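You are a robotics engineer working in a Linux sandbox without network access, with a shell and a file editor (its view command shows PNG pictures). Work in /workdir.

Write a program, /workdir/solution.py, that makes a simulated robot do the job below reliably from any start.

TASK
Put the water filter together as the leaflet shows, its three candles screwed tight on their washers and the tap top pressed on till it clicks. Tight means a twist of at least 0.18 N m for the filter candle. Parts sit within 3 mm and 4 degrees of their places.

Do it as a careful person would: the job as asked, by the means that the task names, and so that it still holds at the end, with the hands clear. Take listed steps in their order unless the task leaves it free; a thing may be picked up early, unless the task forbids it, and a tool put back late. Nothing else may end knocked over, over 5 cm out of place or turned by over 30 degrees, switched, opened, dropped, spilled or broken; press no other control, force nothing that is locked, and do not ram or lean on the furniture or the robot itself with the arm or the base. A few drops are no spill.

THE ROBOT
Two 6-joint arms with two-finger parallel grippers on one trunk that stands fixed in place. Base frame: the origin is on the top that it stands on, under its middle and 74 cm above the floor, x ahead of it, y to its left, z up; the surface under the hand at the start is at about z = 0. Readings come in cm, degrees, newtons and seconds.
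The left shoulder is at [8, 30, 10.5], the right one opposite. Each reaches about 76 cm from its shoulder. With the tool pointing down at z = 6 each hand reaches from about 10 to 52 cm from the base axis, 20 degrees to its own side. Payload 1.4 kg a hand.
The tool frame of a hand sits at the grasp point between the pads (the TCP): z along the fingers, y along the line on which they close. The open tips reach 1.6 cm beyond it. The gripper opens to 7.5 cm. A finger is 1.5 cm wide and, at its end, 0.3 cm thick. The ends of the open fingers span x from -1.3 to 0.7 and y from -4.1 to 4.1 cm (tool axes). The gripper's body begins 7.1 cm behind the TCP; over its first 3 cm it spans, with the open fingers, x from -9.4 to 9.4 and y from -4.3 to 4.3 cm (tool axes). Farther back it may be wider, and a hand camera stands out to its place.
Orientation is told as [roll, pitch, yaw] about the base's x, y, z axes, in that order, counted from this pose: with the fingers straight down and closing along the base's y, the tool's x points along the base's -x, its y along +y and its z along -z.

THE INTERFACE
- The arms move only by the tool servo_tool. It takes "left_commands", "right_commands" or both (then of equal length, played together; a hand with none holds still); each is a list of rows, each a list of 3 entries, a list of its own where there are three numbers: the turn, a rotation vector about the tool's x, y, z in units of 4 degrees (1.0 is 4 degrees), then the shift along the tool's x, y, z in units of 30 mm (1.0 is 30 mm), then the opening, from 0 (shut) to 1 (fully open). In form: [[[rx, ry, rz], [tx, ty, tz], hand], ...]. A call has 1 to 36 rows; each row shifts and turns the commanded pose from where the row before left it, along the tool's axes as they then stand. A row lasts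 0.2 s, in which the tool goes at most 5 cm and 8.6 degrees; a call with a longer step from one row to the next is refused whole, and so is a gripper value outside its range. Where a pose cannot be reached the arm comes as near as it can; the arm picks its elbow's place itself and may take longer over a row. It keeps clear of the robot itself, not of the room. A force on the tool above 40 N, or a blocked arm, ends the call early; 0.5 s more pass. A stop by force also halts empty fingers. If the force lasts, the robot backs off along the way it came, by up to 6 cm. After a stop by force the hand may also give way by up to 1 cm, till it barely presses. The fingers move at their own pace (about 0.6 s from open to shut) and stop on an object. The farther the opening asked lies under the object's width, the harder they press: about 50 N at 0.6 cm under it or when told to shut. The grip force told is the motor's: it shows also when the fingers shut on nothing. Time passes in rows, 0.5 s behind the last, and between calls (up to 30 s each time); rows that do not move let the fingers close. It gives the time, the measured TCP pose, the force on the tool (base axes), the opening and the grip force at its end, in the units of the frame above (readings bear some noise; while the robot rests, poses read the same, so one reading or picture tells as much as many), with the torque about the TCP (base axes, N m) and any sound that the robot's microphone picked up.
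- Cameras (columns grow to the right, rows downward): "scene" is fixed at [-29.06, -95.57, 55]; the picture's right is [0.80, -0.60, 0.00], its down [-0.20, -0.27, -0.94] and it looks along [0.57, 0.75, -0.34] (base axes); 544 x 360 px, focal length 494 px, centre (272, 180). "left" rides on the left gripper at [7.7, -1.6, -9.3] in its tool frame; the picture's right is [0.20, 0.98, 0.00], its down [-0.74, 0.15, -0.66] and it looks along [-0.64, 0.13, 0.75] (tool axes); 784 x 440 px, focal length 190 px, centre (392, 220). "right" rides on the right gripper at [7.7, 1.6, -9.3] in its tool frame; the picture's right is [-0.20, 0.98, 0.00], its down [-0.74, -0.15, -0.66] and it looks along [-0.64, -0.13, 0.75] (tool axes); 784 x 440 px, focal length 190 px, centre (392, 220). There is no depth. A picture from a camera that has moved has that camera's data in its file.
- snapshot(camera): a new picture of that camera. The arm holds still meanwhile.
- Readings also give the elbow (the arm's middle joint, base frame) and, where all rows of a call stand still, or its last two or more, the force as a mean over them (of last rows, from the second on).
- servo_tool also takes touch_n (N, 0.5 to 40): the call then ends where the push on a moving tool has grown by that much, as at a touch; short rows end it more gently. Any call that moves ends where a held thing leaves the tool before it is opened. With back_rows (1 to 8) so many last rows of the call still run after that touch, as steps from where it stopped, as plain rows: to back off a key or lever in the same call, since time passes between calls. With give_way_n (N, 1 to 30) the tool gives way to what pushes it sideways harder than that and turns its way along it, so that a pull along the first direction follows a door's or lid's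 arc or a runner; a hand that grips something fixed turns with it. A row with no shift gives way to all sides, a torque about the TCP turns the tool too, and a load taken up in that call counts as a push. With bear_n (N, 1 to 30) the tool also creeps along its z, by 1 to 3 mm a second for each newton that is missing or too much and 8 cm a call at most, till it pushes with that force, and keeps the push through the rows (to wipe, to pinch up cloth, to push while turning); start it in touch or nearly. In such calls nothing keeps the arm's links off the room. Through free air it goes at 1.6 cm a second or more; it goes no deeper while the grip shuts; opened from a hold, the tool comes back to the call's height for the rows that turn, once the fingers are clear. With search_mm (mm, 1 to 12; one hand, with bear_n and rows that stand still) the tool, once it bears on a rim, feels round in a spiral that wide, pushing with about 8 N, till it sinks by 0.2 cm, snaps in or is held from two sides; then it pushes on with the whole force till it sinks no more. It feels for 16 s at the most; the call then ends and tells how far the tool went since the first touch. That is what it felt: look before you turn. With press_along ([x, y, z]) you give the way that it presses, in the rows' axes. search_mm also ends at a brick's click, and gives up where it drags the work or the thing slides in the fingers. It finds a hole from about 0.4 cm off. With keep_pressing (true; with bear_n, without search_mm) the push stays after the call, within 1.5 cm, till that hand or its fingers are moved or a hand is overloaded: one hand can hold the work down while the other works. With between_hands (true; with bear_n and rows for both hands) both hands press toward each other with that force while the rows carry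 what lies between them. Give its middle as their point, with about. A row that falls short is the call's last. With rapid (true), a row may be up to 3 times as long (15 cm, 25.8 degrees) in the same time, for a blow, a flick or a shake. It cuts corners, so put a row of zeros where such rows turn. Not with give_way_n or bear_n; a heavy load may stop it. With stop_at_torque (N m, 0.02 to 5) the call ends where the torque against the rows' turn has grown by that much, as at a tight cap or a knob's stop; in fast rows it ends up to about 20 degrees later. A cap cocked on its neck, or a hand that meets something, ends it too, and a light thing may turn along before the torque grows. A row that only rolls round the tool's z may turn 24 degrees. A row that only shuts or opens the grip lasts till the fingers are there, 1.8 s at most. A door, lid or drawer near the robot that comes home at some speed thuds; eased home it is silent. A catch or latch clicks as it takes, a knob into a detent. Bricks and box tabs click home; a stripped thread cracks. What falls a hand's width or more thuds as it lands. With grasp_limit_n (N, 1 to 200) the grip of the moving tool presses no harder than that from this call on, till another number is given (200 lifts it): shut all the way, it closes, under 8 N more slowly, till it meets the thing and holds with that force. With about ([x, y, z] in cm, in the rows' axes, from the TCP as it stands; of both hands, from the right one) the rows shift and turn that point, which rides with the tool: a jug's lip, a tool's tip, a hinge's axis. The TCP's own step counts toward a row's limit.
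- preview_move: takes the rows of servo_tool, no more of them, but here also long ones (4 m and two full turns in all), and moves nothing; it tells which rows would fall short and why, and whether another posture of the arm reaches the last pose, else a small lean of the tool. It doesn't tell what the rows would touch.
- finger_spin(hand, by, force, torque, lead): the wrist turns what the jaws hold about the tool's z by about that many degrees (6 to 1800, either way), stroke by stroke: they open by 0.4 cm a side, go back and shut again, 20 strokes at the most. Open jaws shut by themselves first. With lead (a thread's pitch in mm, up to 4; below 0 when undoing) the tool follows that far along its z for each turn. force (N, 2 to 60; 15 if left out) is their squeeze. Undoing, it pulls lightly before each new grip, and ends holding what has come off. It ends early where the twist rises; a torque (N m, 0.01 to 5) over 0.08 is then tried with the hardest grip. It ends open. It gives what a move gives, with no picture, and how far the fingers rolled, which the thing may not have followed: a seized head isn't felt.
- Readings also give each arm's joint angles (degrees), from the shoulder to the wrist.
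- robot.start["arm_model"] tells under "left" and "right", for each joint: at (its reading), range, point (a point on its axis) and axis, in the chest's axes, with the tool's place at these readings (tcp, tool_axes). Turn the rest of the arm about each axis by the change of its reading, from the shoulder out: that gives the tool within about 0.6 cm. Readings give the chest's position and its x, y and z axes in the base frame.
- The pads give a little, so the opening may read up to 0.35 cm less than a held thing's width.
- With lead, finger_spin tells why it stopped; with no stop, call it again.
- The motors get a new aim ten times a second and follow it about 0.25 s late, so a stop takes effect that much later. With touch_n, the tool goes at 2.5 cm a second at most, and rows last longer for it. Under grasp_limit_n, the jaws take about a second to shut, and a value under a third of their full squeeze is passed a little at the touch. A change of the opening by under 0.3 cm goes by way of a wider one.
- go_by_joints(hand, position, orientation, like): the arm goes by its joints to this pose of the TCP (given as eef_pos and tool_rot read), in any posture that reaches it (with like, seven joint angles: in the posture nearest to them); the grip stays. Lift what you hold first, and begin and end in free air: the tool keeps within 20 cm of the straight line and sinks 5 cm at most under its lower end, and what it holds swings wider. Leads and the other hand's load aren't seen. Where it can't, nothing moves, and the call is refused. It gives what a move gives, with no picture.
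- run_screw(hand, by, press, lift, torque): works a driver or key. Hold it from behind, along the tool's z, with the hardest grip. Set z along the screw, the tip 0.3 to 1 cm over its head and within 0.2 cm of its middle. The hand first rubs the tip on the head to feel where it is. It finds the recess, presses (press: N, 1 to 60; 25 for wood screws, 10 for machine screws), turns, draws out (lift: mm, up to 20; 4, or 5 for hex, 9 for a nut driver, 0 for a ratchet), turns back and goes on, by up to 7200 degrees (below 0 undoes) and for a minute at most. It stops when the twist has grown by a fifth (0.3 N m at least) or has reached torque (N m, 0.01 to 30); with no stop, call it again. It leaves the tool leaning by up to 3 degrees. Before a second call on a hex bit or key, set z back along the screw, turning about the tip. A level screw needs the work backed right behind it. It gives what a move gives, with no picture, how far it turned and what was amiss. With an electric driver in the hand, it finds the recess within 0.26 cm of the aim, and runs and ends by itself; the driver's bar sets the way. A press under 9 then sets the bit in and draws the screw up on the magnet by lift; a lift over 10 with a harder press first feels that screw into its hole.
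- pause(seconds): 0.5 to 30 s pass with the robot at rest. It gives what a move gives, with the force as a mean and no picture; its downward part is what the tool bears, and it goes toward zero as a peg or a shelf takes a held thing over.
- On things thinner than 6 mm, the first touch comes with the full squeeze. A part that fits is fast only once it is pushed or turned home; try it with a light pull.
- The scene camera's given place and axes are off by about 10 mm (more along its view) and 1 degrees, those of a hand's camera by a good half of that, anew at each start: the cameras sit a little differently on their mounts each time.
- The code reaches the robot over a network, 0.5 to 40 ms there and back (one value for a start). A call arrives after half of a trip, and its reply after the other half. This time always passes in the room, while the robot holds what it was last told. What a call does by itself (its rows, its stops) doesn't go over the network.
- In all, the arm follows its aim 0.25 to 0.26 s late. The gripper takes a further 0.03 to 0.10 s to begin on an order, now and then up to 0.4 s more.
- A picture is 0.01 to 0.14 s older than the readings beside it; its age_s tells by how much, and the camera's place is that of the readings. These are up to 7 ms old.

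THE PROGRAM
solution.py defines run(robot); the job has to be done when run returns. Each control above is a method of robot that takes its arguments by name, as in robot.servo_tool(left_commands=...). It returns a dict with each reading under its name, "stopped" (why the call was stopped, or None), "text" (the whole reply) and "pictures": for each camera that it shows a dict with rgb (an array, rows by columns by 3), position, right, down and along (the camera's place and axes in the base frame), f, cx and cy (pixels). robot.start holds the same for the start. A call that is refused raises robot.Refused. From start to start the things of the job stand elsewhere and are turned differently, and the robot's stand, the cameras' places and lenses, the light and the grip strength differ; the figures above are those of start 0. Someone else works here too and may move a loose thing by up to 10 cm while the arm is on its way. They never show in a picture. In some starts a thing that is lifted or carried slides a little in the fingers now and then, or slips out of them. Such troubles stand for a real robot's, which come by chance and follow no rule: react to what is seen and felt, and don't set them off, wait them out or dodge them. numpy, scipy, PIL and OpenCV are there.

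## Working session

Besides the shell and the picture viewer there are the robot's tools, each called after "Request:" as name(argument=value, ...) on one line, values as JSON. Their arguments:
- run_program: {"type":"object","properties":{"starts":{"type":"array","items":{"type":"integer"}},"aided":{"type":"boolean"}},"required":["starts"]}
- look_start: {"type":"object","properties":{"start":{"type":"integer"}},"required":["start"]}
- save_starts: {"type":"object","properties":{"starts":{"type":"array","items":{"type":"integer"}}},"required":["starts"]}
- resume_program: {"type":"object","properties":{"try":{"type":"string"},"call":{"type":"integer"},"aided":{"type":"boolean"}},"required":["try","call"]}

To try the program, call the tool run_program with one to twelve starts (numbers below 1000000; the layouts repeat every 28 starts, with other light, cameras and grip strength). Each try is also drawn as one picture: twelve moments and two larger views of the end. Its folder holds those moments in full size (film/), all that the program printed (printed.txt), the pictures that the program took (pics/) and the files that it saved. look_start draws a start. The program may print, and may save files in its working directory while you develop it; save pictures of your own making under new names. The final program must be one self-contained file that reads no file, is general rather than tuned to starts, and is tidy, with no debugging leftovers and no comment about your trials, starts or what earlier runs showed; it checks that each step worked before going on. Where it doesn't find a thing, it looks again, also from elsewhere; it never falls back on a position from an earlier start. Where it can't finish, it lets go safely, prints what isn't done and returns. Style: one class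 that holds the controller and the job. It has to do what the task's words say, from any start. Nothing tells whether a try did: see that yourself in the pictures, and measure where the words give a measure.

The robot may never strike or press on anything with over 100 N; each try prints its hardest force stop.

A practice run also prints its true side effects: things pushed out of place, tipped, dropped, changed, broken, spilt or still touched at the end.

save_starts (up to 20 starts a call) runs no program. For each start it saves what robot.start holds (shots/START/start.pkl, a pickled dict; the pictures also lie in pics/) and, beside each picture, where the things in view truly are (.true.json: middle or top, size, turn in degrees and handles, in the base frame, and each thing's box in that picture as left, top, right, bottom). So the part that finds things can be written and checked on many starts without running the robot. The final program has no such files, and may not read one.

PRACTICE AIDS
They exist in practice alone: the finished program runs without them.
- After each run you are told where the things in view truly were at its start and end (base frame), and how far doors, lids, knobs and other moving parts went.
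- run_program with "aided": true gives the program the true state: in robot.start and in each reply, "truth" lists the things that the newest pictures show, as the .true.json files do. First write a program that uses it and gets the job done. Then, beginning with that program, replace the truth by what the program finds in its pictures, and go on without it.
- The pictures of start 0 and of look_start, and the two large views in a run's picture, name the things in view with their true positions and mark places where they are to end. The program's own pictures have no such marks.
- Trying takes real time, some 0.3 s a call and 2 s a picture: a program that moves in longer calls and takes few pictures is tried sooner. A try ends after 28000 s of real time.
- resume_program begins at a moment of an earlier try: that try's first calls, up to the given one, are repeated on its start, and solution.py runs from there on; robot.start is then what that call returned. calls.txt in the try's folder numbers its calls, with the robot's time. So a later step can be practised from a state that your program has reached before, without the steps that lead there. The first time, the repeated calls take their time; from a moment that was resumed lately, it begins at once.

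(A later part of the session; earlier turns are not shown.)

```bash
cd /workdir; cat src/c_vision* src/d_class*
```

```text
# ---------------------------------------------------------------- pictures of the parts

def tone(rgb):
    """Brightness and two hues on a log scale, so that the light cancels out of their differences."""
    log = np.log(rgb + 12.0)
    return np.stack([log.mean(-1) * 0.45, log[..., 2] - log[..., 0], (log[..., 0] - log[..., 1]) * 0.6], -1)


def project(view, points):
    return points[..., :2] / np.maximum(points[..., 2:], 1e-3) * view.focal + view.centre


def rays_through(view, camera, pixels):
    return unit(np.c_[(pixels - view.centre) / view.focal, np.ones(len(pixels))]) @ camera[:3, :3].T


def sample(image, pixels, border=cv2.BORDER_REPLICATE):
    pixels = np.clip(pixels, -9, 9999).astype("f4")
    return cv2.remap(image, pixels[..., 0], pixels[..., 1], cv2.INTER_LINEAR, borderMode=border)


def unhidden(view, pixels):
    """Which pixels lie in the picture and off the robot."""
    return sample(view.free, pixels[None], cv2.BORDER_CONSTANT)[0] > 0.5


def sharpness(way, height):
    """From 0 to 1: how well a camera at this height shows the table that far off."""
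    return np.clip((62 - np.hypot(way, height)) / 25, 0, 1) * np.clip(2.7 - way / height, 0, 1)


def band_normals(bands):
    along = unit(bands[:, 8:10] - bands[:, 6:8])
    return along[:, 1], -along[:, 0]


def band_hits(bands, eye, rays):
    """Both distances at which each ray meets each band, or infinity."""
    o = eye - bands[:, :3]
    oz, dz = (o * bands[:, 3:6]).sum(1), rays @ bands[:, 3:6].T
    A, B, C = 1 - dz * dz, rays @ o.T - dz * oz, (o * o).sum(1) - oz * oz
    nr, nz = band_normals(bands)
    e, g = nr * bands[:, 6] + nz * (bands[:, 7] - oz), nz * dz
    square = nr * nr * (B * B - A * C) + A * e * e + 2 * B * e * g + C * g * g
    root = abs(nr) * np.sqrt(np.maximum(square, 0))
    t = (np.array([-root, root]) - (nr * nr * B + e * g)) / (nr * nr * A - g * g + 1e-15)
    dr, dh = np.sqrt(np.maximum(A * t * t + 2 * B * t + C, 0)) - bands[:, 6], oz + t * dz - bands[:, 7]
    along, length = dh * nr - dr * nz, norm(bands[:, 8:10] - bands[:, 6:8], axis=1)
    hit = (square >= 0) & (t > 0) & (along >= 0) & (along <= length) & (abs(dr * nr + dh * nz) < 1e-3)
    return np.where(hit, t, np.inf)


def bounding_ball(kind):
    rings = SOLIDS[kind]
    half = rings[:, 5].max() / 2
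    return np.array([0, 0, half]), np.hypot((norm(rings[:, :2], axis=1) + rings[:, 3]).max(), half) + 0.1


def render(scene, eye, rays):
    """Along each ray: the colour, the depth, the scene's nearest entry (-1: none) and the clear walls before it."""
    depth = -eye[2] / np.minimum(rays[:, 2], -1e-3)
    paint = np.where((rays[:, 2] < -0.1) & (eye[0] + depth * rays[:, 0] < 76), WOOD, WALL)
    owner, panes = np.full(len(rays), -1), []
    for number, (kind, T) in enumerate(scene):
        centre, radius = bounding_ball(kind)
        way = apply(T, centre) - eye
        i = np.flatnonzero((way @ way - np.maximum(rays @ way, 0) ** 2) < radius ** 2)
        if not len(i):
            continue
        bands = SHAPES[kind]
        t, clear = band_hits(bands, apply(inv(T), eye), rays[i] @ T[:3, :3]), bands[:, 10] == CLEAR
        if clear.any():
            panes.append((number, i, t[:, :, clear]))
        t = np.where(clear, np.inf, t.min(0))
        nearer = t.min(1) < depth[i]
        i, t = i[nearer], t[nearer]
        depth[i], paint[i], owner[i] = t.min(1), bands[t.argmin(1), 10], number
    layers = np.zeros(len(rays))
    for number, i, t in panes:
        crossed = (t < depth[i, None]).sum((0, 2))
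        layers[i] += crossed
        owner[i[(crossed > 0) & (owner[i] < 0)]] = number
    through = TRANSMISSION ** layers[:, None]
    return through * COLOURS[paint] + (1 - through) * COLOURS[CLEAR], depth, owner, layers


def outline(bands, eye):
    """Points and tangents of the rims and sides that may show as edges from the eye."""
    nr, nz = band_normals(bands)
    joined = np.r_[False, abs(bands[:-1, [0, 1, 2, 8, 9]] - bands[1:, [0, 1, 2, 6, 7]]).sum(1) < 1e-9, False]
    points, tangents = [], []
    for i, band in enumerate(bands):
        origin, axis, (r0, z0, r1, z1) = band[:3], band[3:6], band[6:10]
        ez = (eye - origin) @ axis
        u = eye - origin - ez * axis
        er = norm(u) + 1e-9
        u = u / er
        v = axis[[1, 2, 0]] * u[[2, 0, 1]] - axis[[2, 0, 1]] * u[[1, 2, 0]]
        step, length = 0.02 * np.hypot(er, ez - z0), np.hypot(r1 - r0, z1 - z0)
        cosine = (nr[i] * r0 - nz[i] * (ez - z0)) / (nr[i] * er + 1e-12)
        if length > 0.4 and abs(cosine) < 1 and nr[i] > 0:
            count = int(min(max(length / step, 2), 14))
            s = (np.arange(count)[:, None] + 0.5) / count
            for side in (-1, 1):
                w = cosine * u + side * np.sqrt(1 - cosine ** 2) * v
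                points.append(origin + w * (r0 + s * (r1 - r0)) + axis * (z0 + s * (z1 - z0)))
                tangents.append(np.tile((w * (r1 - r0) + axis * (z1 - z0)) / length, (count, 1)))
        for r, z, shared in [(r0, z0, joined[i])] + [(r1, z1, False)] * (not joined[i + 1]):
            if r < 0.05:
                continue
            count = int(min(max(6.3 * r / step, 12), 64))
            a = (np.arange(count)[:, None] + 0.5) * 2 * np.pi / count
            if shared:
                this, last = (nr[k] * (er * np.cos(a[:, 0]) - r) + nz[k] * (ez - z) > 0 for k in (i, i - 1))
                a = a[(this != last) | (this & (bands[i - 1, 10] != band[10]))]
            points.append(origin + axis * z + r * (np.cos(a) * u + np.sin(a) * v))
            tangents.append(np.cos(a) * v - np.sin(a) * u)
    return np.vstack(points), np.vstack(tangents)


def expected_edges(view, camera, kind, T, others):
    """The part's visible edge points, with their normals and the jumps of tone across them."""
    eye, M = camera[:3, 3], inv(camera) @ T
    points, tangents = outline(SHAPES[kind], apply(inv(T), eye))
    seen = apply(M, points)
    keep = (seen[:, 2] > 2) & unhidden(view, project(view, seen))
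    if keep.sum() < 8:
        return None
    points, seen, pixels = points[keep], seen[keep], project(view, seen[keep])
    normals = unit(project(view, seen + 0.01 * tangents[keep] @ M[:3, :3].T) - pixels) @ [[0, 1], [-1, 0]]
    probes = pixels[:, None] + np.array([-1.5, -0.02, 0.02, 1.5])[:, None] * normals[:, None]
    colour, depth, _, layers = render([(kind, T)] + others, eye, rays_through(view, camera, probes.reshape(-1, 2)))
    tones = tone(colour).reshape(-1, 4, 3)
    before, size, after = norm(np.diff(tones, axis=1), axis=2).T
    keep = (size > 0.09) & (before + after < 0.4 * size)
    keep &= depth.reshape(-1, 4)[:, 1:3].max(1) > norm(seen, axis=1) - 0.1
    # A clear wall bends the view of what is close behind it.
    keep &= (kind == "tank") | (layers.reshape(-1, 4)[:, 1:3].min(1) == 0) | (norm(seen, axis=1) > 24)
    # Beyond the table there may be anything: a window, a leaflet. The picture tells what.
    beyond = (colour == COLOURS[WALL]).all(1).reshape(-1, 4)[:, 1:3] & (kind != "tank")
    beside = sample(view.tone, pixels[:, None] + np.array([[-4], [4]]) * normals[:, None])
    beyond &= norm(beside - tones[:, 1:3], axis=2) > 0.1
    jumps = np.diff(np.where(beyond[..., None], beside, tones[:, 1:3]), axis=1)[:, 0]
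    keep &= ~beyond.any(1) | (norm(jumps, axis=1) > 0.17)
    return Record(points=points[keep], normals=normals[keep], jumps=jumps[keep]) if keep.sum() >= 8 else None


def pixel_motions(view, M, points):
    """Pixels of points in the frame M, and how they move with a small motion of that frame."""
    seen = apply(M, points)
    slopes = (M[:2, :3] - (seen[:, :2] / seen[:, 2:])[:, :, None] * M[2, :3]) * view.focal / seen[:, 2, None, None]
    return project(view, seen), np.concatenate([slopes, np.cross(points[:, None], slopes)], -1)


def edge_strength(view, pixels, normals, jumps, half=1.2):
    """How much of each expected jump the picture shows at each of that edge's trial pixels."""
    step = sample(view.tone, pixels + half * normals[:, None]) - sample(view.tone, pixels - half * normals[:, None])
    size = norm(jumps, axis=1)[:, None]
    along = (step @ jumps[:, :, None])[..., 0] / size
    return (along - 0.35 * np.sqrt(np.maximum(np.einsum("ijk,ijk->ij", step, step) - along ** 2, 0))) / size


def edge_offsets(view, pixels, edges, reach):
    """How far along its normal each edge really lies, and whether it was found."""
    trials, normals = np.arange(-reach, reach + 0.1, 0.5), edges.normals[:, None]
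    strength = edge_strength(view, pixels[:, None] + trials[:, None] * normals, edges.normals, edges.jumps)
    best = (strength * (1 - 0.4 * (trials / reach) ** 2)).argmax(1)
    found = (strength[np.arange(len(best)), best] > 0.2) & (best > 0) & (best < len(trials) - 1)
    offsets, window = trials[best], np.arange(-2, 2.1, 0.5)
    for _ in range(2):
        line = sample(view.rgb, pixels[:, None] + (offsets[:, None] + window)[..., None] * normals)
        rise = (line[:, -2:] - line[:, :2]).sum(1)
        weights = np.maximum((np.diff(line, axis=1) * rise[:, None]).sum(-1), 0) ** 2 + 1e-6
        offsets = offsets + np.clip(weights @ (window[1:] - 0.25) / weights.sum(1), -0.7, 0.7)
    return offsets, found


def coarse_motion(view, M, edges, prior):
    """The small motion, out of those that the prior allows, that best lays the edges on the picture."""
    few = np.linspace(0, len(edges.points) - 1, min(len(edges.points), 64)).astype(int)
    pixels, motions = pixel_motions(view, M, edges.points[few])
    normals, root = edges.normals[few], np.linalg.cholesky(prior + 1e-12 * np.eye(6))
    _, sizes, ways = np.linalg.svd((normals[:, None] @ motions)[:, 0] @ root / np.sqrt(len(few)), full_matrices=False)
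    step = 1.0
    while np.prod(2 * (3 * sizes // step) + 1) > 5000:
        step *= 1.15
    trials = grid(*[np.arange(-(3 * s // step), 3 * s // step + 1) * step / max(s, 1e-6) for s in sizes])
    trials = trials[norm(trials, axis=1) < 3.5]
    moves = trials @ ways @ root.T
    strength = edge_strength(view, pixels[:, None] + (motions @ moves.T).swapaxes(1, 2), normals,
                             edges.jumps[few], 1.2 * step)
    return moves[(np.clip(strength, -0.1, 0.5).mean(0) - 0.004 * (trials ** 2).sum(1)).argmax()], step


def fit_edges(view, M, edges_at, prior):
    """Fits a model, expected at the pose M in the camera, to the picture.

    Gives its small motion, the information that the picture holds on that (matrix and
    vector), the number of edge points and the share of them that agree, and the same two
    for the marks: those points that show how the model is turned about its z.
    """
    edges = edges_at(np.eye(4))
    if edges is None:
        return None
    motion, step = coarse_motion(view, M, edges, prior)
    for reach in (1.5 + 1.5 * round(step), 3, 2):
        if reach > 2 and motion.any():
            edges = edges_at(as_pose(motion))
            if edges is None:
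                return None
        pixels, motions = pixel_motions(view, M @ as_pose(motion), edges.points)
        rows = (edges.normals[:, None] @ motions)[:, 0]
        offsets, found = edge_offsets(view, pixels, edges, reach)
        wanted, blur = offsets + rows @ motion, np.hypot(0.55, 0.025 * norm(rows[:, :3], axis=1))
        for _ in range(4):
            weights = found / (1 + ((wanted - rows @ motion) * 3 / reach) ** 2) / blur ** 2
            matrix, vector = rows.T @ (rows * weights[:, None]), rows.T @ (weights * wanted)
            motion = prior @ solve(np.eye(6) + matrix @ prior, vector)
    agree = found & (abs(wanted - rows @ motion) < 1.6 * blur)
    marks = abs(rows[:, 5]) > 1.5 * norm(rows[:, :3], axis=1)
    return Record(motion=motion, matrix=matrix, vector=vector, count=len(rows), marks=marks.sum(),
                  share=agree.sum() / (len(rows) + found.sum()) * 2,
                  marks_share=agree[marks].sum() / (marks.sum() + found[marks].sum() + 1e-9) * 2)


def best_turn(view, camera, kind, T, others):
    """The turn about its axis with which a part's off-centre features match the picture best."""
    support, fine = {0: 0}, np.arange(-5, 5.0)
    for yaw in range(0, PERIODS[kind], 10):
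        M = inv(camera) @ T @ turn(2, yaw)
        edges = expected_edges(view, camera, kind, camera @ M, others)
        if edges:
            rows = (edges.normals[:, None] @ pixel_motions(view, M, edges.points)[1])[:, 0]
            marks = abs(rows[:, 5]) > 1.5 * norm(rows[:, :3], axis=1)
            if marks.any():
                pixels = project(view, apply(M @ turn(2, fine), edges.points[marks])).swapaxes(0, 1)
                strength = edge_strength(view, pixels, edges.normals[marks], edges.jumps[marks], 2)
                support.update(zip(yaw + fine, (np.clip(strength, -0.1, 0.5) - 0.12).sum(0)))
    return max(support, key=support.get)


def finger_edges(view, mount, gap):
    """The dark outline of the fingers, for the camera at this mount."""
    pieces = finger_pieces(gap)
    corners = project(view, apply(inv(mount), pieces)).astype("f4")
    hulls = [cv2.convexHull(c, returnPoints=False)[:, 0] for c in corners]
    points, normals = [], []
    for piece, corner, hull in zip(pieces, corners, hulls):
        for a, b in zip(hull, np.roll(hull, -1)):
            normal = unit((corner[b] - corner[a])[::-1] * [1, -1])
            normal *= np.sign(normal @ (corner[a] - corner.mean(0)))
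            count = int(norm(corner[b] - corner[a]) / 3) + 1
            for point in piece[a] + (np.arange(count)[:, None] + 0.5) / count * (piece[b] - piece[a]):
                outside = project(view, apply(inv(mount), point)) + normal
                if point[2] > -4.3 and outside[1] < view.centre[1] + 56 and all(
                        cv2.pointPolygonTest(c[h], tuple(outside), False) < 0 for c, h in zip(corners, hulls)):
                    points.append(point)
                    normals.append(normal)
    if len(points) < 8:
        return None
    return Record(points=np.array(points), normals=np.array(normals), jumps=np.tile([0.4, 0, 0], (len(points), 1)))


# ---------------------------------------------------------------- the job

class Setback(Exception):
    """A step did not work out."""


ARM_ERRORS = 48
STATE_SIZE = 2 * (ARM_ERRORS + 6) + 6 * sum(COUNTS.values())
TABLE = grid(np.arange(-10, 85.0), np.arange(-75, 100.0)).reshape(95, 175, 2)


class FilterAssembly:
    """Estimates the scene, moves the arms and does the steps of the leaflet."""

    def __init__(self, robot):
        self.robot, self.reply, self.heard = robot, robot.start, ""
        self.covariance = np.zeros((STATE_SIZE, STATE_SIZE))
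        self.arms, self.parts, self.sightings, self.round = {}, [], [], 0
        for number, hand in enumerate(SIDES):
            at, picture = number * (ARM_ERRORS + 6), robot.start["pictures"][hand]
            read = self.read_pose(hand)
            lens = shift(*picture["position"])
            lens[:3, :3] = Rotation.from_matrix(np.c_[picture["right"], picture["down"], picture["along"]]).as_matrix()
            camera = Record(parent=hand, pose=inv(read) @ lens, at=at + ARM_ERRORS)
            self.arms[hand] = Record(at=at, errors=np.zeros(ARM_ERRORS), camera=camera, aim=read, trim=np.zeros(6),
                                     q=joint_angles(hand, read), slack=np.zeros(6), gap=FULL_GAP, held=None,
                                     refused=np.zeros((0, 6)))
            self.covariance[at:at + 36, at:at + 36] = np.diag(JOINT_ERRORS.ravel() ** 2)
            for block, prior in ((36, spread(0.4, 0.8)), (42, spread(0.3, 1.5)), (ARM_ERRORS, spread(0.45, 0.4))):
                self.loosen(Record(at=at + block), prior)
        self.footprints, self.coverage = np.zeros(TABLE.shape[:2], bool), np.zeros(TABLE.shape[:2])
        self.wall = self.clutter = self.room = self.sought = None
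        self.rng = np.random.default_rng(0)

    # ------------------------------------------------------------ the estimate

    def read_pose(self, hand):
        roll, pitch, yaw = self.reply[hand + "_tool_rot"]
        return shift(*self.reply[hand + "_eef_pos"]) @ turn(2, yaw) @ turn(1, pitch) @ turn(0, roll) @ DOWN

    def true_frames(self, hand, q, slack=0):
        """Where the joints and the tool really are when the joints read q."""
        errors = self.arms[hand].errors
        foot = shoulder(hand) @ as_pose(errors[36:42]) @ inv(shoulder(hand))
        frames = link_frames(hand, q + (joint_error_terms(hand, q, slack) * errors[:36].reshape(6, 6)).sum(-2))
        frames[6] = frames[6] @ as_pose(errors[42:])
        return [foot @ T for T in frames]

    def joints_for(self, hand, T):
        """The joint readings at which the tool really is at T."""
        read = T
        for _ in range(2):
            q = joint_angles(hand, read)
            read = link_frames(hand, q)[6] @ inv(self.true_frames(hand, q)[6]) @ T
        return joint_angles(hand, read)

    def locate(self, node):
        """Pose of a hand, camera or part (None: the room), and its small motion by the state's errors."""
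        if node is None:
            return np.eye(4), np.zeros((6, STATE_SIZE))
        if not isinstance(node, str):
            T, J = self.locate(node.parent)
            T = T @ node.pose
            J[:, node.at:node.at + 6] += adjoint(T)
            return T, J
        arm, J = self.arms[node], np.zeros((6, STATE_SIZE))
        frames = self.true_frames(node, arm.q, arm.slack)
        by_joints = joint_twists(frames).T[:, None] * joint_error_terms(node, arm.q, arm.slack)
        J[:, arm.at:arm.at + ARM_ERRORS] = np.c_[by_joints.reshape(6, 36), adjoint(shoulder(node)), adjoint(frames[6])]
        return frames[6], J

    def pose(self, node):
        return self.locate(node)[0]

    def relative(self, node, origin):
        """Like locate, but seen from another node, with the small motion in the node's own frame."""
        (T, J), (T0, J0) = self.locate(node), self.locate(origin)
        return inv(T0) @ T, adjoint(inv(T)) @ (J - J0)

    def learn(self, J, matrix, vector):
        """Kalman update with information on the small motion J @ errors."""
        PJ = self.covariance @ J.T
        gain = PJ @ inv(np.eye(len(J)) + matrix @ J @ PJ)
        step = gain @ vector
        self.covariance -= gain @ matrix @ PJ.T
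        self.covariance = (self.covariance + self.covariance.T) / 2
        for arm in self.arms.values():
            arm.errors += step[arm.at:arm.at + ARM_ERRORS]
        for node in self.parts + [arm.camera for arm in self.arms.values()]:
            node.pose = node.pose @ as_pose(step[node.at:node.at + 6])

    def loosen(self, node, covariance):
        self.covariance[node.at:node.at + 6, node.at:node.at + 6] += covariance

    def put(self, part, parent, pose, covariance):
        """Forgets what was known of a part's pose and starts from this one."""
        part.parent, part.pose, part.missed = parent, pose, 0
        self.covariance[part.at:part.at + 6], self.covariance[:, part.at:part.at + 6] = 0, 0
        self.loosen(part, covariance)

    def attach(self, part, parent):
        """From now on the part moves with this parent."""
        part.pose, J = self.relative(part, parent)
        A = np.eye(STATE_SIZE)
        A[part.at:part.at + 6] = J
        part.parent, self.covariance = parent, A @ self.covariance @ A.T

    def take_reading(self, reply, hand, path):
        """Follows an arm that was led along these joint angles and has come to rest."""
        self.reply, self.heard, arm = reply, self.heard + (reply.get("heard") or ""), self.arms[hand]
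        q = joint_angles(hand, self.read_pose(hand))
        if abs(q - arm.q).max() > 0.15 or len(path) > 2:
            for change in np.diff([arm.q, *path[:-2], q], axis=0):
                arm.slack = np.clip(arm.slack + change / 0.3, -1, 1)
            kept, drift = 0.9 * np.exp(-abs(q - arm.q).max() / 25), slice(arm.at + 30, arm.at + 36)
            arm.errors[30:36] *= kept
            self.covariance[drift] *= kept
            self.covariance[:, drift] *= kept
            self.covariance[drift, drift] += (1 - kept ** 2) * np.diag(JOINT_DRIFT ** 2)
        arm.q = q

    def all_of(self, kind):
        return [part for part in self.parts if part.kind == kind]
```

```bash
cd /workdir; cat src/e_seeing*
```

```text
    # ------------------------------------------------------------ seeing

    def make_view(self, hand, picture):
        """Prepares a picture, with its exposure evened out."""
        view = Record(hand=hand, rgb=picture["rgb"].astype("f4"), focal=picture["f"],
                      centre=np.array([picture["cx"], picture["cy"]]) - 0.5)
        self.mask_robot(view)
        camera, pixels = self.pose(self.arms[hand].camera), grid(*[np.arange(9.0, n, 22) for n in view.free.shape[::-1]])
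        pixels = pixels[unhidden(view, pixels)]
        expected = render(self.scene(), camera[:3, 3], rays_through(view, camera, pixels))[0]
        gains, near = expected.sum(1) / (sample(view.rgb, pixels[None])[0].sum(1) + 1), (expected != COLOURS[WALL]).any(1)
        view.rgb *= np.clip(np.nanmedian(gains[near] if near.sum() > 60 else gains), 0.75, 2)
        view.tone = cv2.GaussianBlur(tone(view.rgb).astype("f4"), (0, 0), 0.6)
        return view

    def mask_robot(self, view):
        """Marks the pixels that neither this hand nor the arms can cover."""
        mount, mask = self.arms[view.hand].camera.pose, np.zeros(view.rgb.shape[:2], "u1")
        body = grid([-8, 1], [-4.5, 4.5], [-6.2, -12])
        roots = [np.vstack([piece, piece[4:] * [1, 1, 0] - [0, 0, 7]])
                 for piece in finger_pieces(self.reply[view.hand + "_finger_gap"])[1::2]]
        for piece in [body, *roots, *finger_pieces(self.reply[view.hand + "_finger_gap"])]:
            corners = project(view, apply(inv(mount), piece))
            cv2.fillConvexPoly(mask, cv2.convexHull(corners.round().astype("i4")), 1)
        mask = cv2.dilate(mask, np.ones((5, 5), "u1"))
        self.arms[view.hand].sight = Record(focal=view.focal, centre=view.centre, free=1 - mask.astype("f4"))
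        spheres = np.vstack([POLE_SPHERES] + [self.arm_spheres(hand, arm.q, hand != view.hand)
                                              for hand, arm in self.arms.items()])
        rays = unit(np.c_[(grid(*map(np.arange, np.array(mask.shape[::-1]) // 4)) * 4 + 1.5 - view.centre) / view.focal,
                          np.ones(mask.size // 16)])
        centres = apply(inv(self.pose(self.arms[view.hand].camera)), spheres[:, :3])
        reach = (centres ** 2).sum(1) - (spheres[:, 3] + 0.8) ** 2
        covered = (rays @ centres[reach > 0].T > np.sqrt(reach[reach > 0])).any(1)
        mask |= covered.reshape(mask.shape[1] // 4, -1).T.repeat(4, 0).repeat(4, 1)
        view.free = cv2.erode(1 - mask, np.ones((3, 3), "u1"), borderValue=0).astype("f4")

    def scene(self, without=None):
        return [(part.kind, self.pose(part)) for part in self.parts if part is not without]

    def find_mount(self, view):
        """Finds where the camera sits on the hand, from the outline of the fingers."""
        camera, gap = self.arms[view.hand].camera, self.reply[view.hand + "_finger_gap"]
        M, J = self.relative(view.hand, camera)
        fit = fit_edges(view, M, lambda D: finger_edges(view, inv(M @ D), gap), J @ self.covariance @ J.T)
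        if fit and fit.share > 0.5:
            soften = inv(np.eye(6) + fit.matrix @ spread(0.02, 0.2))
            self.learn(J, soften @ fit.matrix, soften @ fit.vector)
            self.mask_robot(view)

    def fit_part(self, view, part, doubt=0):
        """Fits a part where the estimate expects it, give or take the doubt; None if too little of it is in view."""
        camera = self.arms[view.hand].camera
        (M, J), C, others = self.relative(part, camera), self.pose(camera), self.scene(part)
        centre, radius = bounding_ball(part.kind)
        way = apply(inv(M), np.zeros(3)) - centre
        if apply(M, centre)[2] < 0.2 * norm(way) - radius or norm(way) > 50 + 6 * radius:
            return None
        blur = (0.012 + 0.0008 * norm(way)) * (1.5 if part.kind == "tank" else 1)
        noise = spread(blur, blur / radius / DEG)
        noise[:3, :3] += np.outer(way, way) * (blur / SOLIDS[part.kind][0, 3]) ** 2
        noise = adjoint(shift(*centre)) @ noise @ adjoint(shift(*centre)).T
        prior = J @ self.covariance @ J.T + noise + doubt
        fit = fit_edges(view, M, lambda D: expected_edges(view, C, part.kind, C @ M @ D, others), prior)
        if fit:
            soften = inv(np.eye(6) + fit.matrix @ noise)
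            fit.J, fit.matrix, fit.vector = J, soften @ fit.matrix, soften @ fit.vector
            fit.pose, fit.surprise = C @ M @ as_pose(fit.motion), fit.motion @ solve(prior, fit.motion)
            fit.colours = self.colour_share(view, C, part.kind, fit.pose, others)
            spreads = prior - noise
            fit.evidence = (fit.vector @ spreads @ solve(np.eye(6) + fit.matrix @ spreads, fit.vector)
                            - np.linalg.slogdet(np.eye(6) + fit.matrix @ spreads)[1]) / 2
            fit.askew = part.kind in PERIODS and fit.marks >= 10 and fit.marks_share < 0.45
            fit.good = fit.share > 0.6 and fit.colours > 0.6 and fit.surprise < 30 and not fit.askew
            fit.absent = fit.share < 0.45 or fit.colours < 0.45
        return fit

    def colour_share(self, view, camera, kind, T, others):
        """The share of a part's pixels that have the hue that they should."""
        centre, radius = bounding_ball(kind)
        around = grid(*[np.linspace(-radius, radius, 20)] * 2, [0])
        pixels = project(view, apply(inv(camera) @ T, centre) + around)
        pixels = pixels[unhidden(view, pixels)]
        if len(pixels):
            colour, _, owner, _ = render([(kind, T)] + others, camera[:3, 3], rays_through(view, camera, pixels))
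            own = (owner == 0) & np.isfinite(colour[:, 0])
            if own.any():
                off = sample(view.tone, pixels[None, own])[0] - tone(colour[own])
                off[:, 0] *= np.where(off[:, 0] < 0, 0.5, 0.7)
                return (norm(off, axis=1) < 0.3 + 0.3 * abs(tone(colour[own])[:, 1])).mean()
        return 1.0

    def mishap(self, part):
        """How far a part may have slid in the fingers, been nudged on the table or missed its seat."""
        if isinstance(part.parent, str):
            pinch = adjoint(inv(part.pose) @ shift(0.15, 0, 1.15))
            return pinch @ spread([0.5, 0.05, 0.5], [1.5, 6, 1.5]) @ pinch.T
        return spread(0.6, [10, 10, 5]) if part.parent else spread([0.7, 0.7, 0], [0, 0, 4])

    def follow_part(self, view, part):
        """Brings a part up to date, allowing for a mishap if that explains the picture better."""
        fit = self.fit_part(view, part)
        near = norm(self.pose(part)[:3, 3] - self.pose(view.hand)[:3, 3]) < 16 + SOLIDS[part.kind][0, 3]
        if fit and near and not part.seat and (not fit.good or fit.surprise > 3 or part.parent == view.hand):
            other = self.fit_part(view, part, self.mishap(part))
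            if other and other.good and other.share > 0.7 and other.count > 0.6 * fit.count and (
                    other.evidence > fit.evidence + 4 and other.share > fit.share - 0.05 or other.share > fit.share + 0.2):
                self.note("mishap", part, fit, other)
                self.loosen(part, self.mishap(part))
                fit = other
        if fit and fit.good:
            self.learn(fit.J, fit.matrix, fit.vector)
        return fit

    def whole(self, part):
        """What has been put together counts as the base."""
        return self.all_of("base")[0] if part.seat else part

    def look(self, hand, picture=None):
        """Takes a picture and brings the parts in it up to date; view.fits tells how each fitted."""
        view = self.make_view(hand, picture or self.robot.snapshot(camera=hand)["pictures"][hand])
        if not self.arms[hand].held and len(self.sightings) < 12:
            self.find_mount(view)
        order = sorted(self.parts, key=lambda p: -SOLIDS[p.kind][0, 3] + 5 * (p.kind == "tank"))
        view.fits = {part.at: self.follow_part(view, part) for part in order}
        for part in self.parts:
            fits = [view.fits[p.at] for p in self.parts if self.whole(p) is part and view.fits[p.at]]
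            total, good = sum(fit.count for fit in fits), sum(fit.count for fit in fits if fit.good)
            if good > 0.2 * total:
                part.missed = 0
            elif sum(fit.count for fit in fits if fit.absent or fit.askew) > max(0.7 * total, 3 * SOLIDS[part.kind][0, 3]):
                part.missed += 1
        if len(self.parts) < sum(COUNTS.values()) or any(part.missed and not part.parent for part in self.parts):
            self.detect(view)
        self.note("look", hand, view)
        return view

    def colour_masks(self, view):
        """Pictures of where each colour shows, off the robot and the known parts."""
        bright, blue, red = np.moveaxis(view.tone, -1, 0)
        wood = (blue < -0.2) & (blue > -0.75) & (red > 0.045) & (red < 0.25)
        level = np.median(bright[wood]) if wood.any() else 2.0
        masks = {"wood": wood, "red": (red > 0.35) & (blue + 1.9 * red > -0.15), "blue": blue > 0.5,
                 "black": (bright < level - 0.13) & (abs(blue - 0.05) < 0.25),
                 "white": (bright > level + 0.06) & (abs(blue) < 0.2) & (red < 0.045),
                 "pale": (bright > level + 0.1) & (blue > -0.2) & (blue < 0.55),
                 "tinted": (blue > -0.1) & (blue < 0.5) & (abs(bright - level) < 0.18)}
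        known, to_camera = np.zeros(wood.shape, "u1"), inv(self.pose(self.arms[view.hand].camera))
        circle = turn(2, np.arange(0, 360, 20))[:, :3, 0]
        for part in self.parts:
            for x, y, _, radius, *heights in SOLIDS[part.kind] if not self.whole(part).missed else []:
                seen = apply(to_camera @ self.pose(part), np.vstack([circle * radius + [x, y, z] for z in heights]))
                if seen[:, 2].min() > 0.5:
                    cv2.fillConvexPoly(known, cv2.convexHull(project(view, seen).round().astype("i4")), 1)
        masks["open"] = (view.free > 0) & (known == 0)
        return {name: (mask & masks["open"]).astype("f4") for name, mask in masks.items()}

    def from_above(self, view, camera, image, cells, height):
        seen = apply(inv(camera), np.dstack([cells, np.full(cells.shape[:2], height)]))
        return sample(image, project(view, seen), cv2.BORDER_CONSTANT)

    def likely_places(self, view, masks, kind):
        """Places on the table where the picture shows something like this kind of part."""
        colour, height, inner, outer = MARKS[kind]
        step, camera = np.clip(outer / 4, 0.3, 1), self.pose(self.arms[view.hand].camera)
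        xs, ys = np.arange(-3, 74, step), np.arange(-45, 85, step)
        cells = grid(xs, ys).reshape(len(xs), len(ys), 2)
        radii = np.hypot(*np.meshgrid(*[np.arange(-7 - outer // step, 8 + outer // step) * step] * 2))
        ring, around = (radii >= inner) & (radii <= outer), (radii > 1.3 * outer) & (radii < 1.3 * outer + 3 * step)
        kernel = ring / ring.sum() - 0.8 * around / around.sum()
        score = cv2.filter2D(self.from_above(view, camera, masks[colour], cells, height), -1, kernel)
        score[norm(cells - camera[:2, 3], axis=-1) > min(2.5 * (camera[2, 3] - height), 35 + 4 * outer)] = 0
        for _ in range(2 + COUNTS[kind]):
            best = np.unravel_index(score.argmax(), score.shape)
            if score[best] < 0.3:
                return
            yield cells[best]
            score[norm(cells - cells[best], axis=-1) < max(1.2 * outer, 3)] = 0

    def try_place(self, view, part, place):
        """Fits a part that may stand about here, turned any way."""
        slack = 0.3 + 0.15 * MARKS[part.kind][3] * (2 if part.kind == "tank" else 1)
        self.put(part, None, shift(*place, 0), spread([slack, slack, 0.02], [0.1, 0.1, 0]))
        fit = self.fit_part(view, part)
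        if not fit or fit.share < 0.4:
            return None
        camera, yaw = self.pose(self.arms[view.hand].camera), heading(fit.pose[:2, 0])
        if part.kind in PERIODS:
            yaw += best_turn(view, camera, part.kind, fit.pose, self.scene(part))
        centre = bounding_ball(part.kind)[0]
        eye, sight = camera[:3, 3], apply(fit.pose, centre) - camera[:3, 3]
        place = (eye + sight * (centre[2] - eye[2]) / min(sight[2], -1))[:2]
        self.put(part, None, shift(*place, 0) @ turn(2, yaw), spread([0.5, 0.5, 0.02], [0.1, 0.1, 2]))
        fit = self.fit_part(view, part)
        if not fit or part.kind in PERIODS and (fit.marks < 14 or fit.marks_share < 0.62):
            return None
        return fit

    def detect(self, view):
        """Searches a picture for the parts that are not known, or not where they were."""
        masks = self.colour_masks(view)
        for kind in SHAPES:
            for place in self.likely_places(view, masks, kind):
                lost = [p for p in self.all_of(kind) if p.missed and p.parent is None]
                if len(self.all_of(kind)) == COUNTS[kind] and not lost:
                    break
                if any(norm(self.pose(p)[:2, 3] - place) < SOLIDS[p.kind][0, 3] + SOLIDS[kind][0, 3] - 0.5
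                       for p in self.parts if p.parent is None and p not in lost):
                    continue
                near = min(lost, key=lambda p: norm(p.pose[:2, 3] - place), default=None)
                if near and len(self.all_of(kind)) < COUNTS[kind] and norm(near.pose[:2, 3] - place) > 12:
                    near = None
                free = set(range(2 * (ARM_ERRORS + 6), STATE_SIZE, 6)) - {p.at for p in self.parts}
                part = near or Record(kind=kind, at=min(free), seat=None)
                before = dict(vars(part)), self.covariance.copy()
                fit = self.try_place(view, part, place)
                self.note("try", view, part, place, fit)
                if fit and fit.good and min(fit.share, fit.colours) > 0.7 and fit.count > 9 + 0.7 * MARKS[kind][3] ** 2:
                    self.parts += [] if near else [part]
                    self.loosen(part, spread([20, 20, 0], 0))
                    self.learn(fit.J, fit.matrix, fit.vector)
                    view.fits[part.at] = fit
                    masks = self.colour_masks(view)
                else:
                    vars(part).update(before[0])
                    self.covariance = before[1]

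    def note(self, *what):
        pass

    def scan(self, hand, picture=None):
        """Looks, and keeps what the picture tells of the room."""
        view, arm = self.look(hand, picture), self.arms[hand]
        masks, camera = self.colour_masks(view), self.pose(arm.camera)
        self.sightings.append(Record(hand=hand, q=arm.q, round=self.round, focal=view.focal, centre=view.centre,
                                     wood=masks["wood"], open=masks["open"]))
        shown = self.from_above(view, camera, masks["open"], TABLE, 0) > 0.9
        self.coverage += shown * sharpness(norm(TABLE - camera[:2, 3], axis=-1), camera[2, 3])
        if not self.round:
            self.map_room()
        return view

    def map_room(self, exploring=True):
        """Finds the side wall, and the heights of whatever else hides the table top."""
        levels = [0, 3, 6, 10, 15, 20]
        bare, shown = np.zeros((len(levels), *TABLE.shape[:2]), bool), 0
        for view in self.sightings:
            camera = self.true_frames(view.hand, view.q)[6] @ self.arms[view.hand].camera.pose
            near = norm(TABLE - camera[:2, 3], axis=-1) < 3 * camera[2, 3]
            shown = shown + (near & (self.from_above(view, camera, view.open, TABLE, 0) > 0.9))
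            for i, level in enumerate(levels):
                bare[i] |= near & (self.from_above(view, camera, view.wood, TABLE, level) > 0.9)
        for part in self.parts:
            for x, y, _, radius, *_ in SOLIDS[part.kind][:3] if part.parent is None else []:
                self.footprints |= norm(TABLE - apply(part.pose, (x, y, 0))[:2], axis=-1) < radius + 2.5
        bare[0] = cv2.morphologyEx(bare[0].astype("u1"), cv2.MORPH_OPEN, np.ones((2, 2), "u1"))
        wooden = bare[0, 15:75].sum(0) > 4 + 0.25 * (shown[15:75] > 0).sum(0)
        self.wall = TABLE[0, wooden, 1].max(initial=42)
        unknown = ~bare[0] & ~self.footprints & (TABLE[..., 0] > 15) & (TABLE[..., 1] < self.wall - 2)
        hidden = cv2.morphologyEx((unknown & (shown > 0)).astype("u1"), cv2.MORPH_OPEN, np.ones((5, 5), "u1")) > 0
        # What cannot be seen over, like the leaflet, is taken to lean back from its foot.
        slope = np.zeros(hidden.shape)
        for i in range(1, len(slope)):
            slope[i] = (slope[i - 1] + 1.55) * hidden[i]
        if exploring:
            slope[cv2.morphologyEx(unknown.astype("u1"), cv2.MORPH_OPEN, np.ones((9, 9), "u1")) > 0] = 18
        self.clutter = np.minimum(slope, np.where(bare.any(0), np.take(levels, bare.argmax(0)), 30))
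        self.room = None
```

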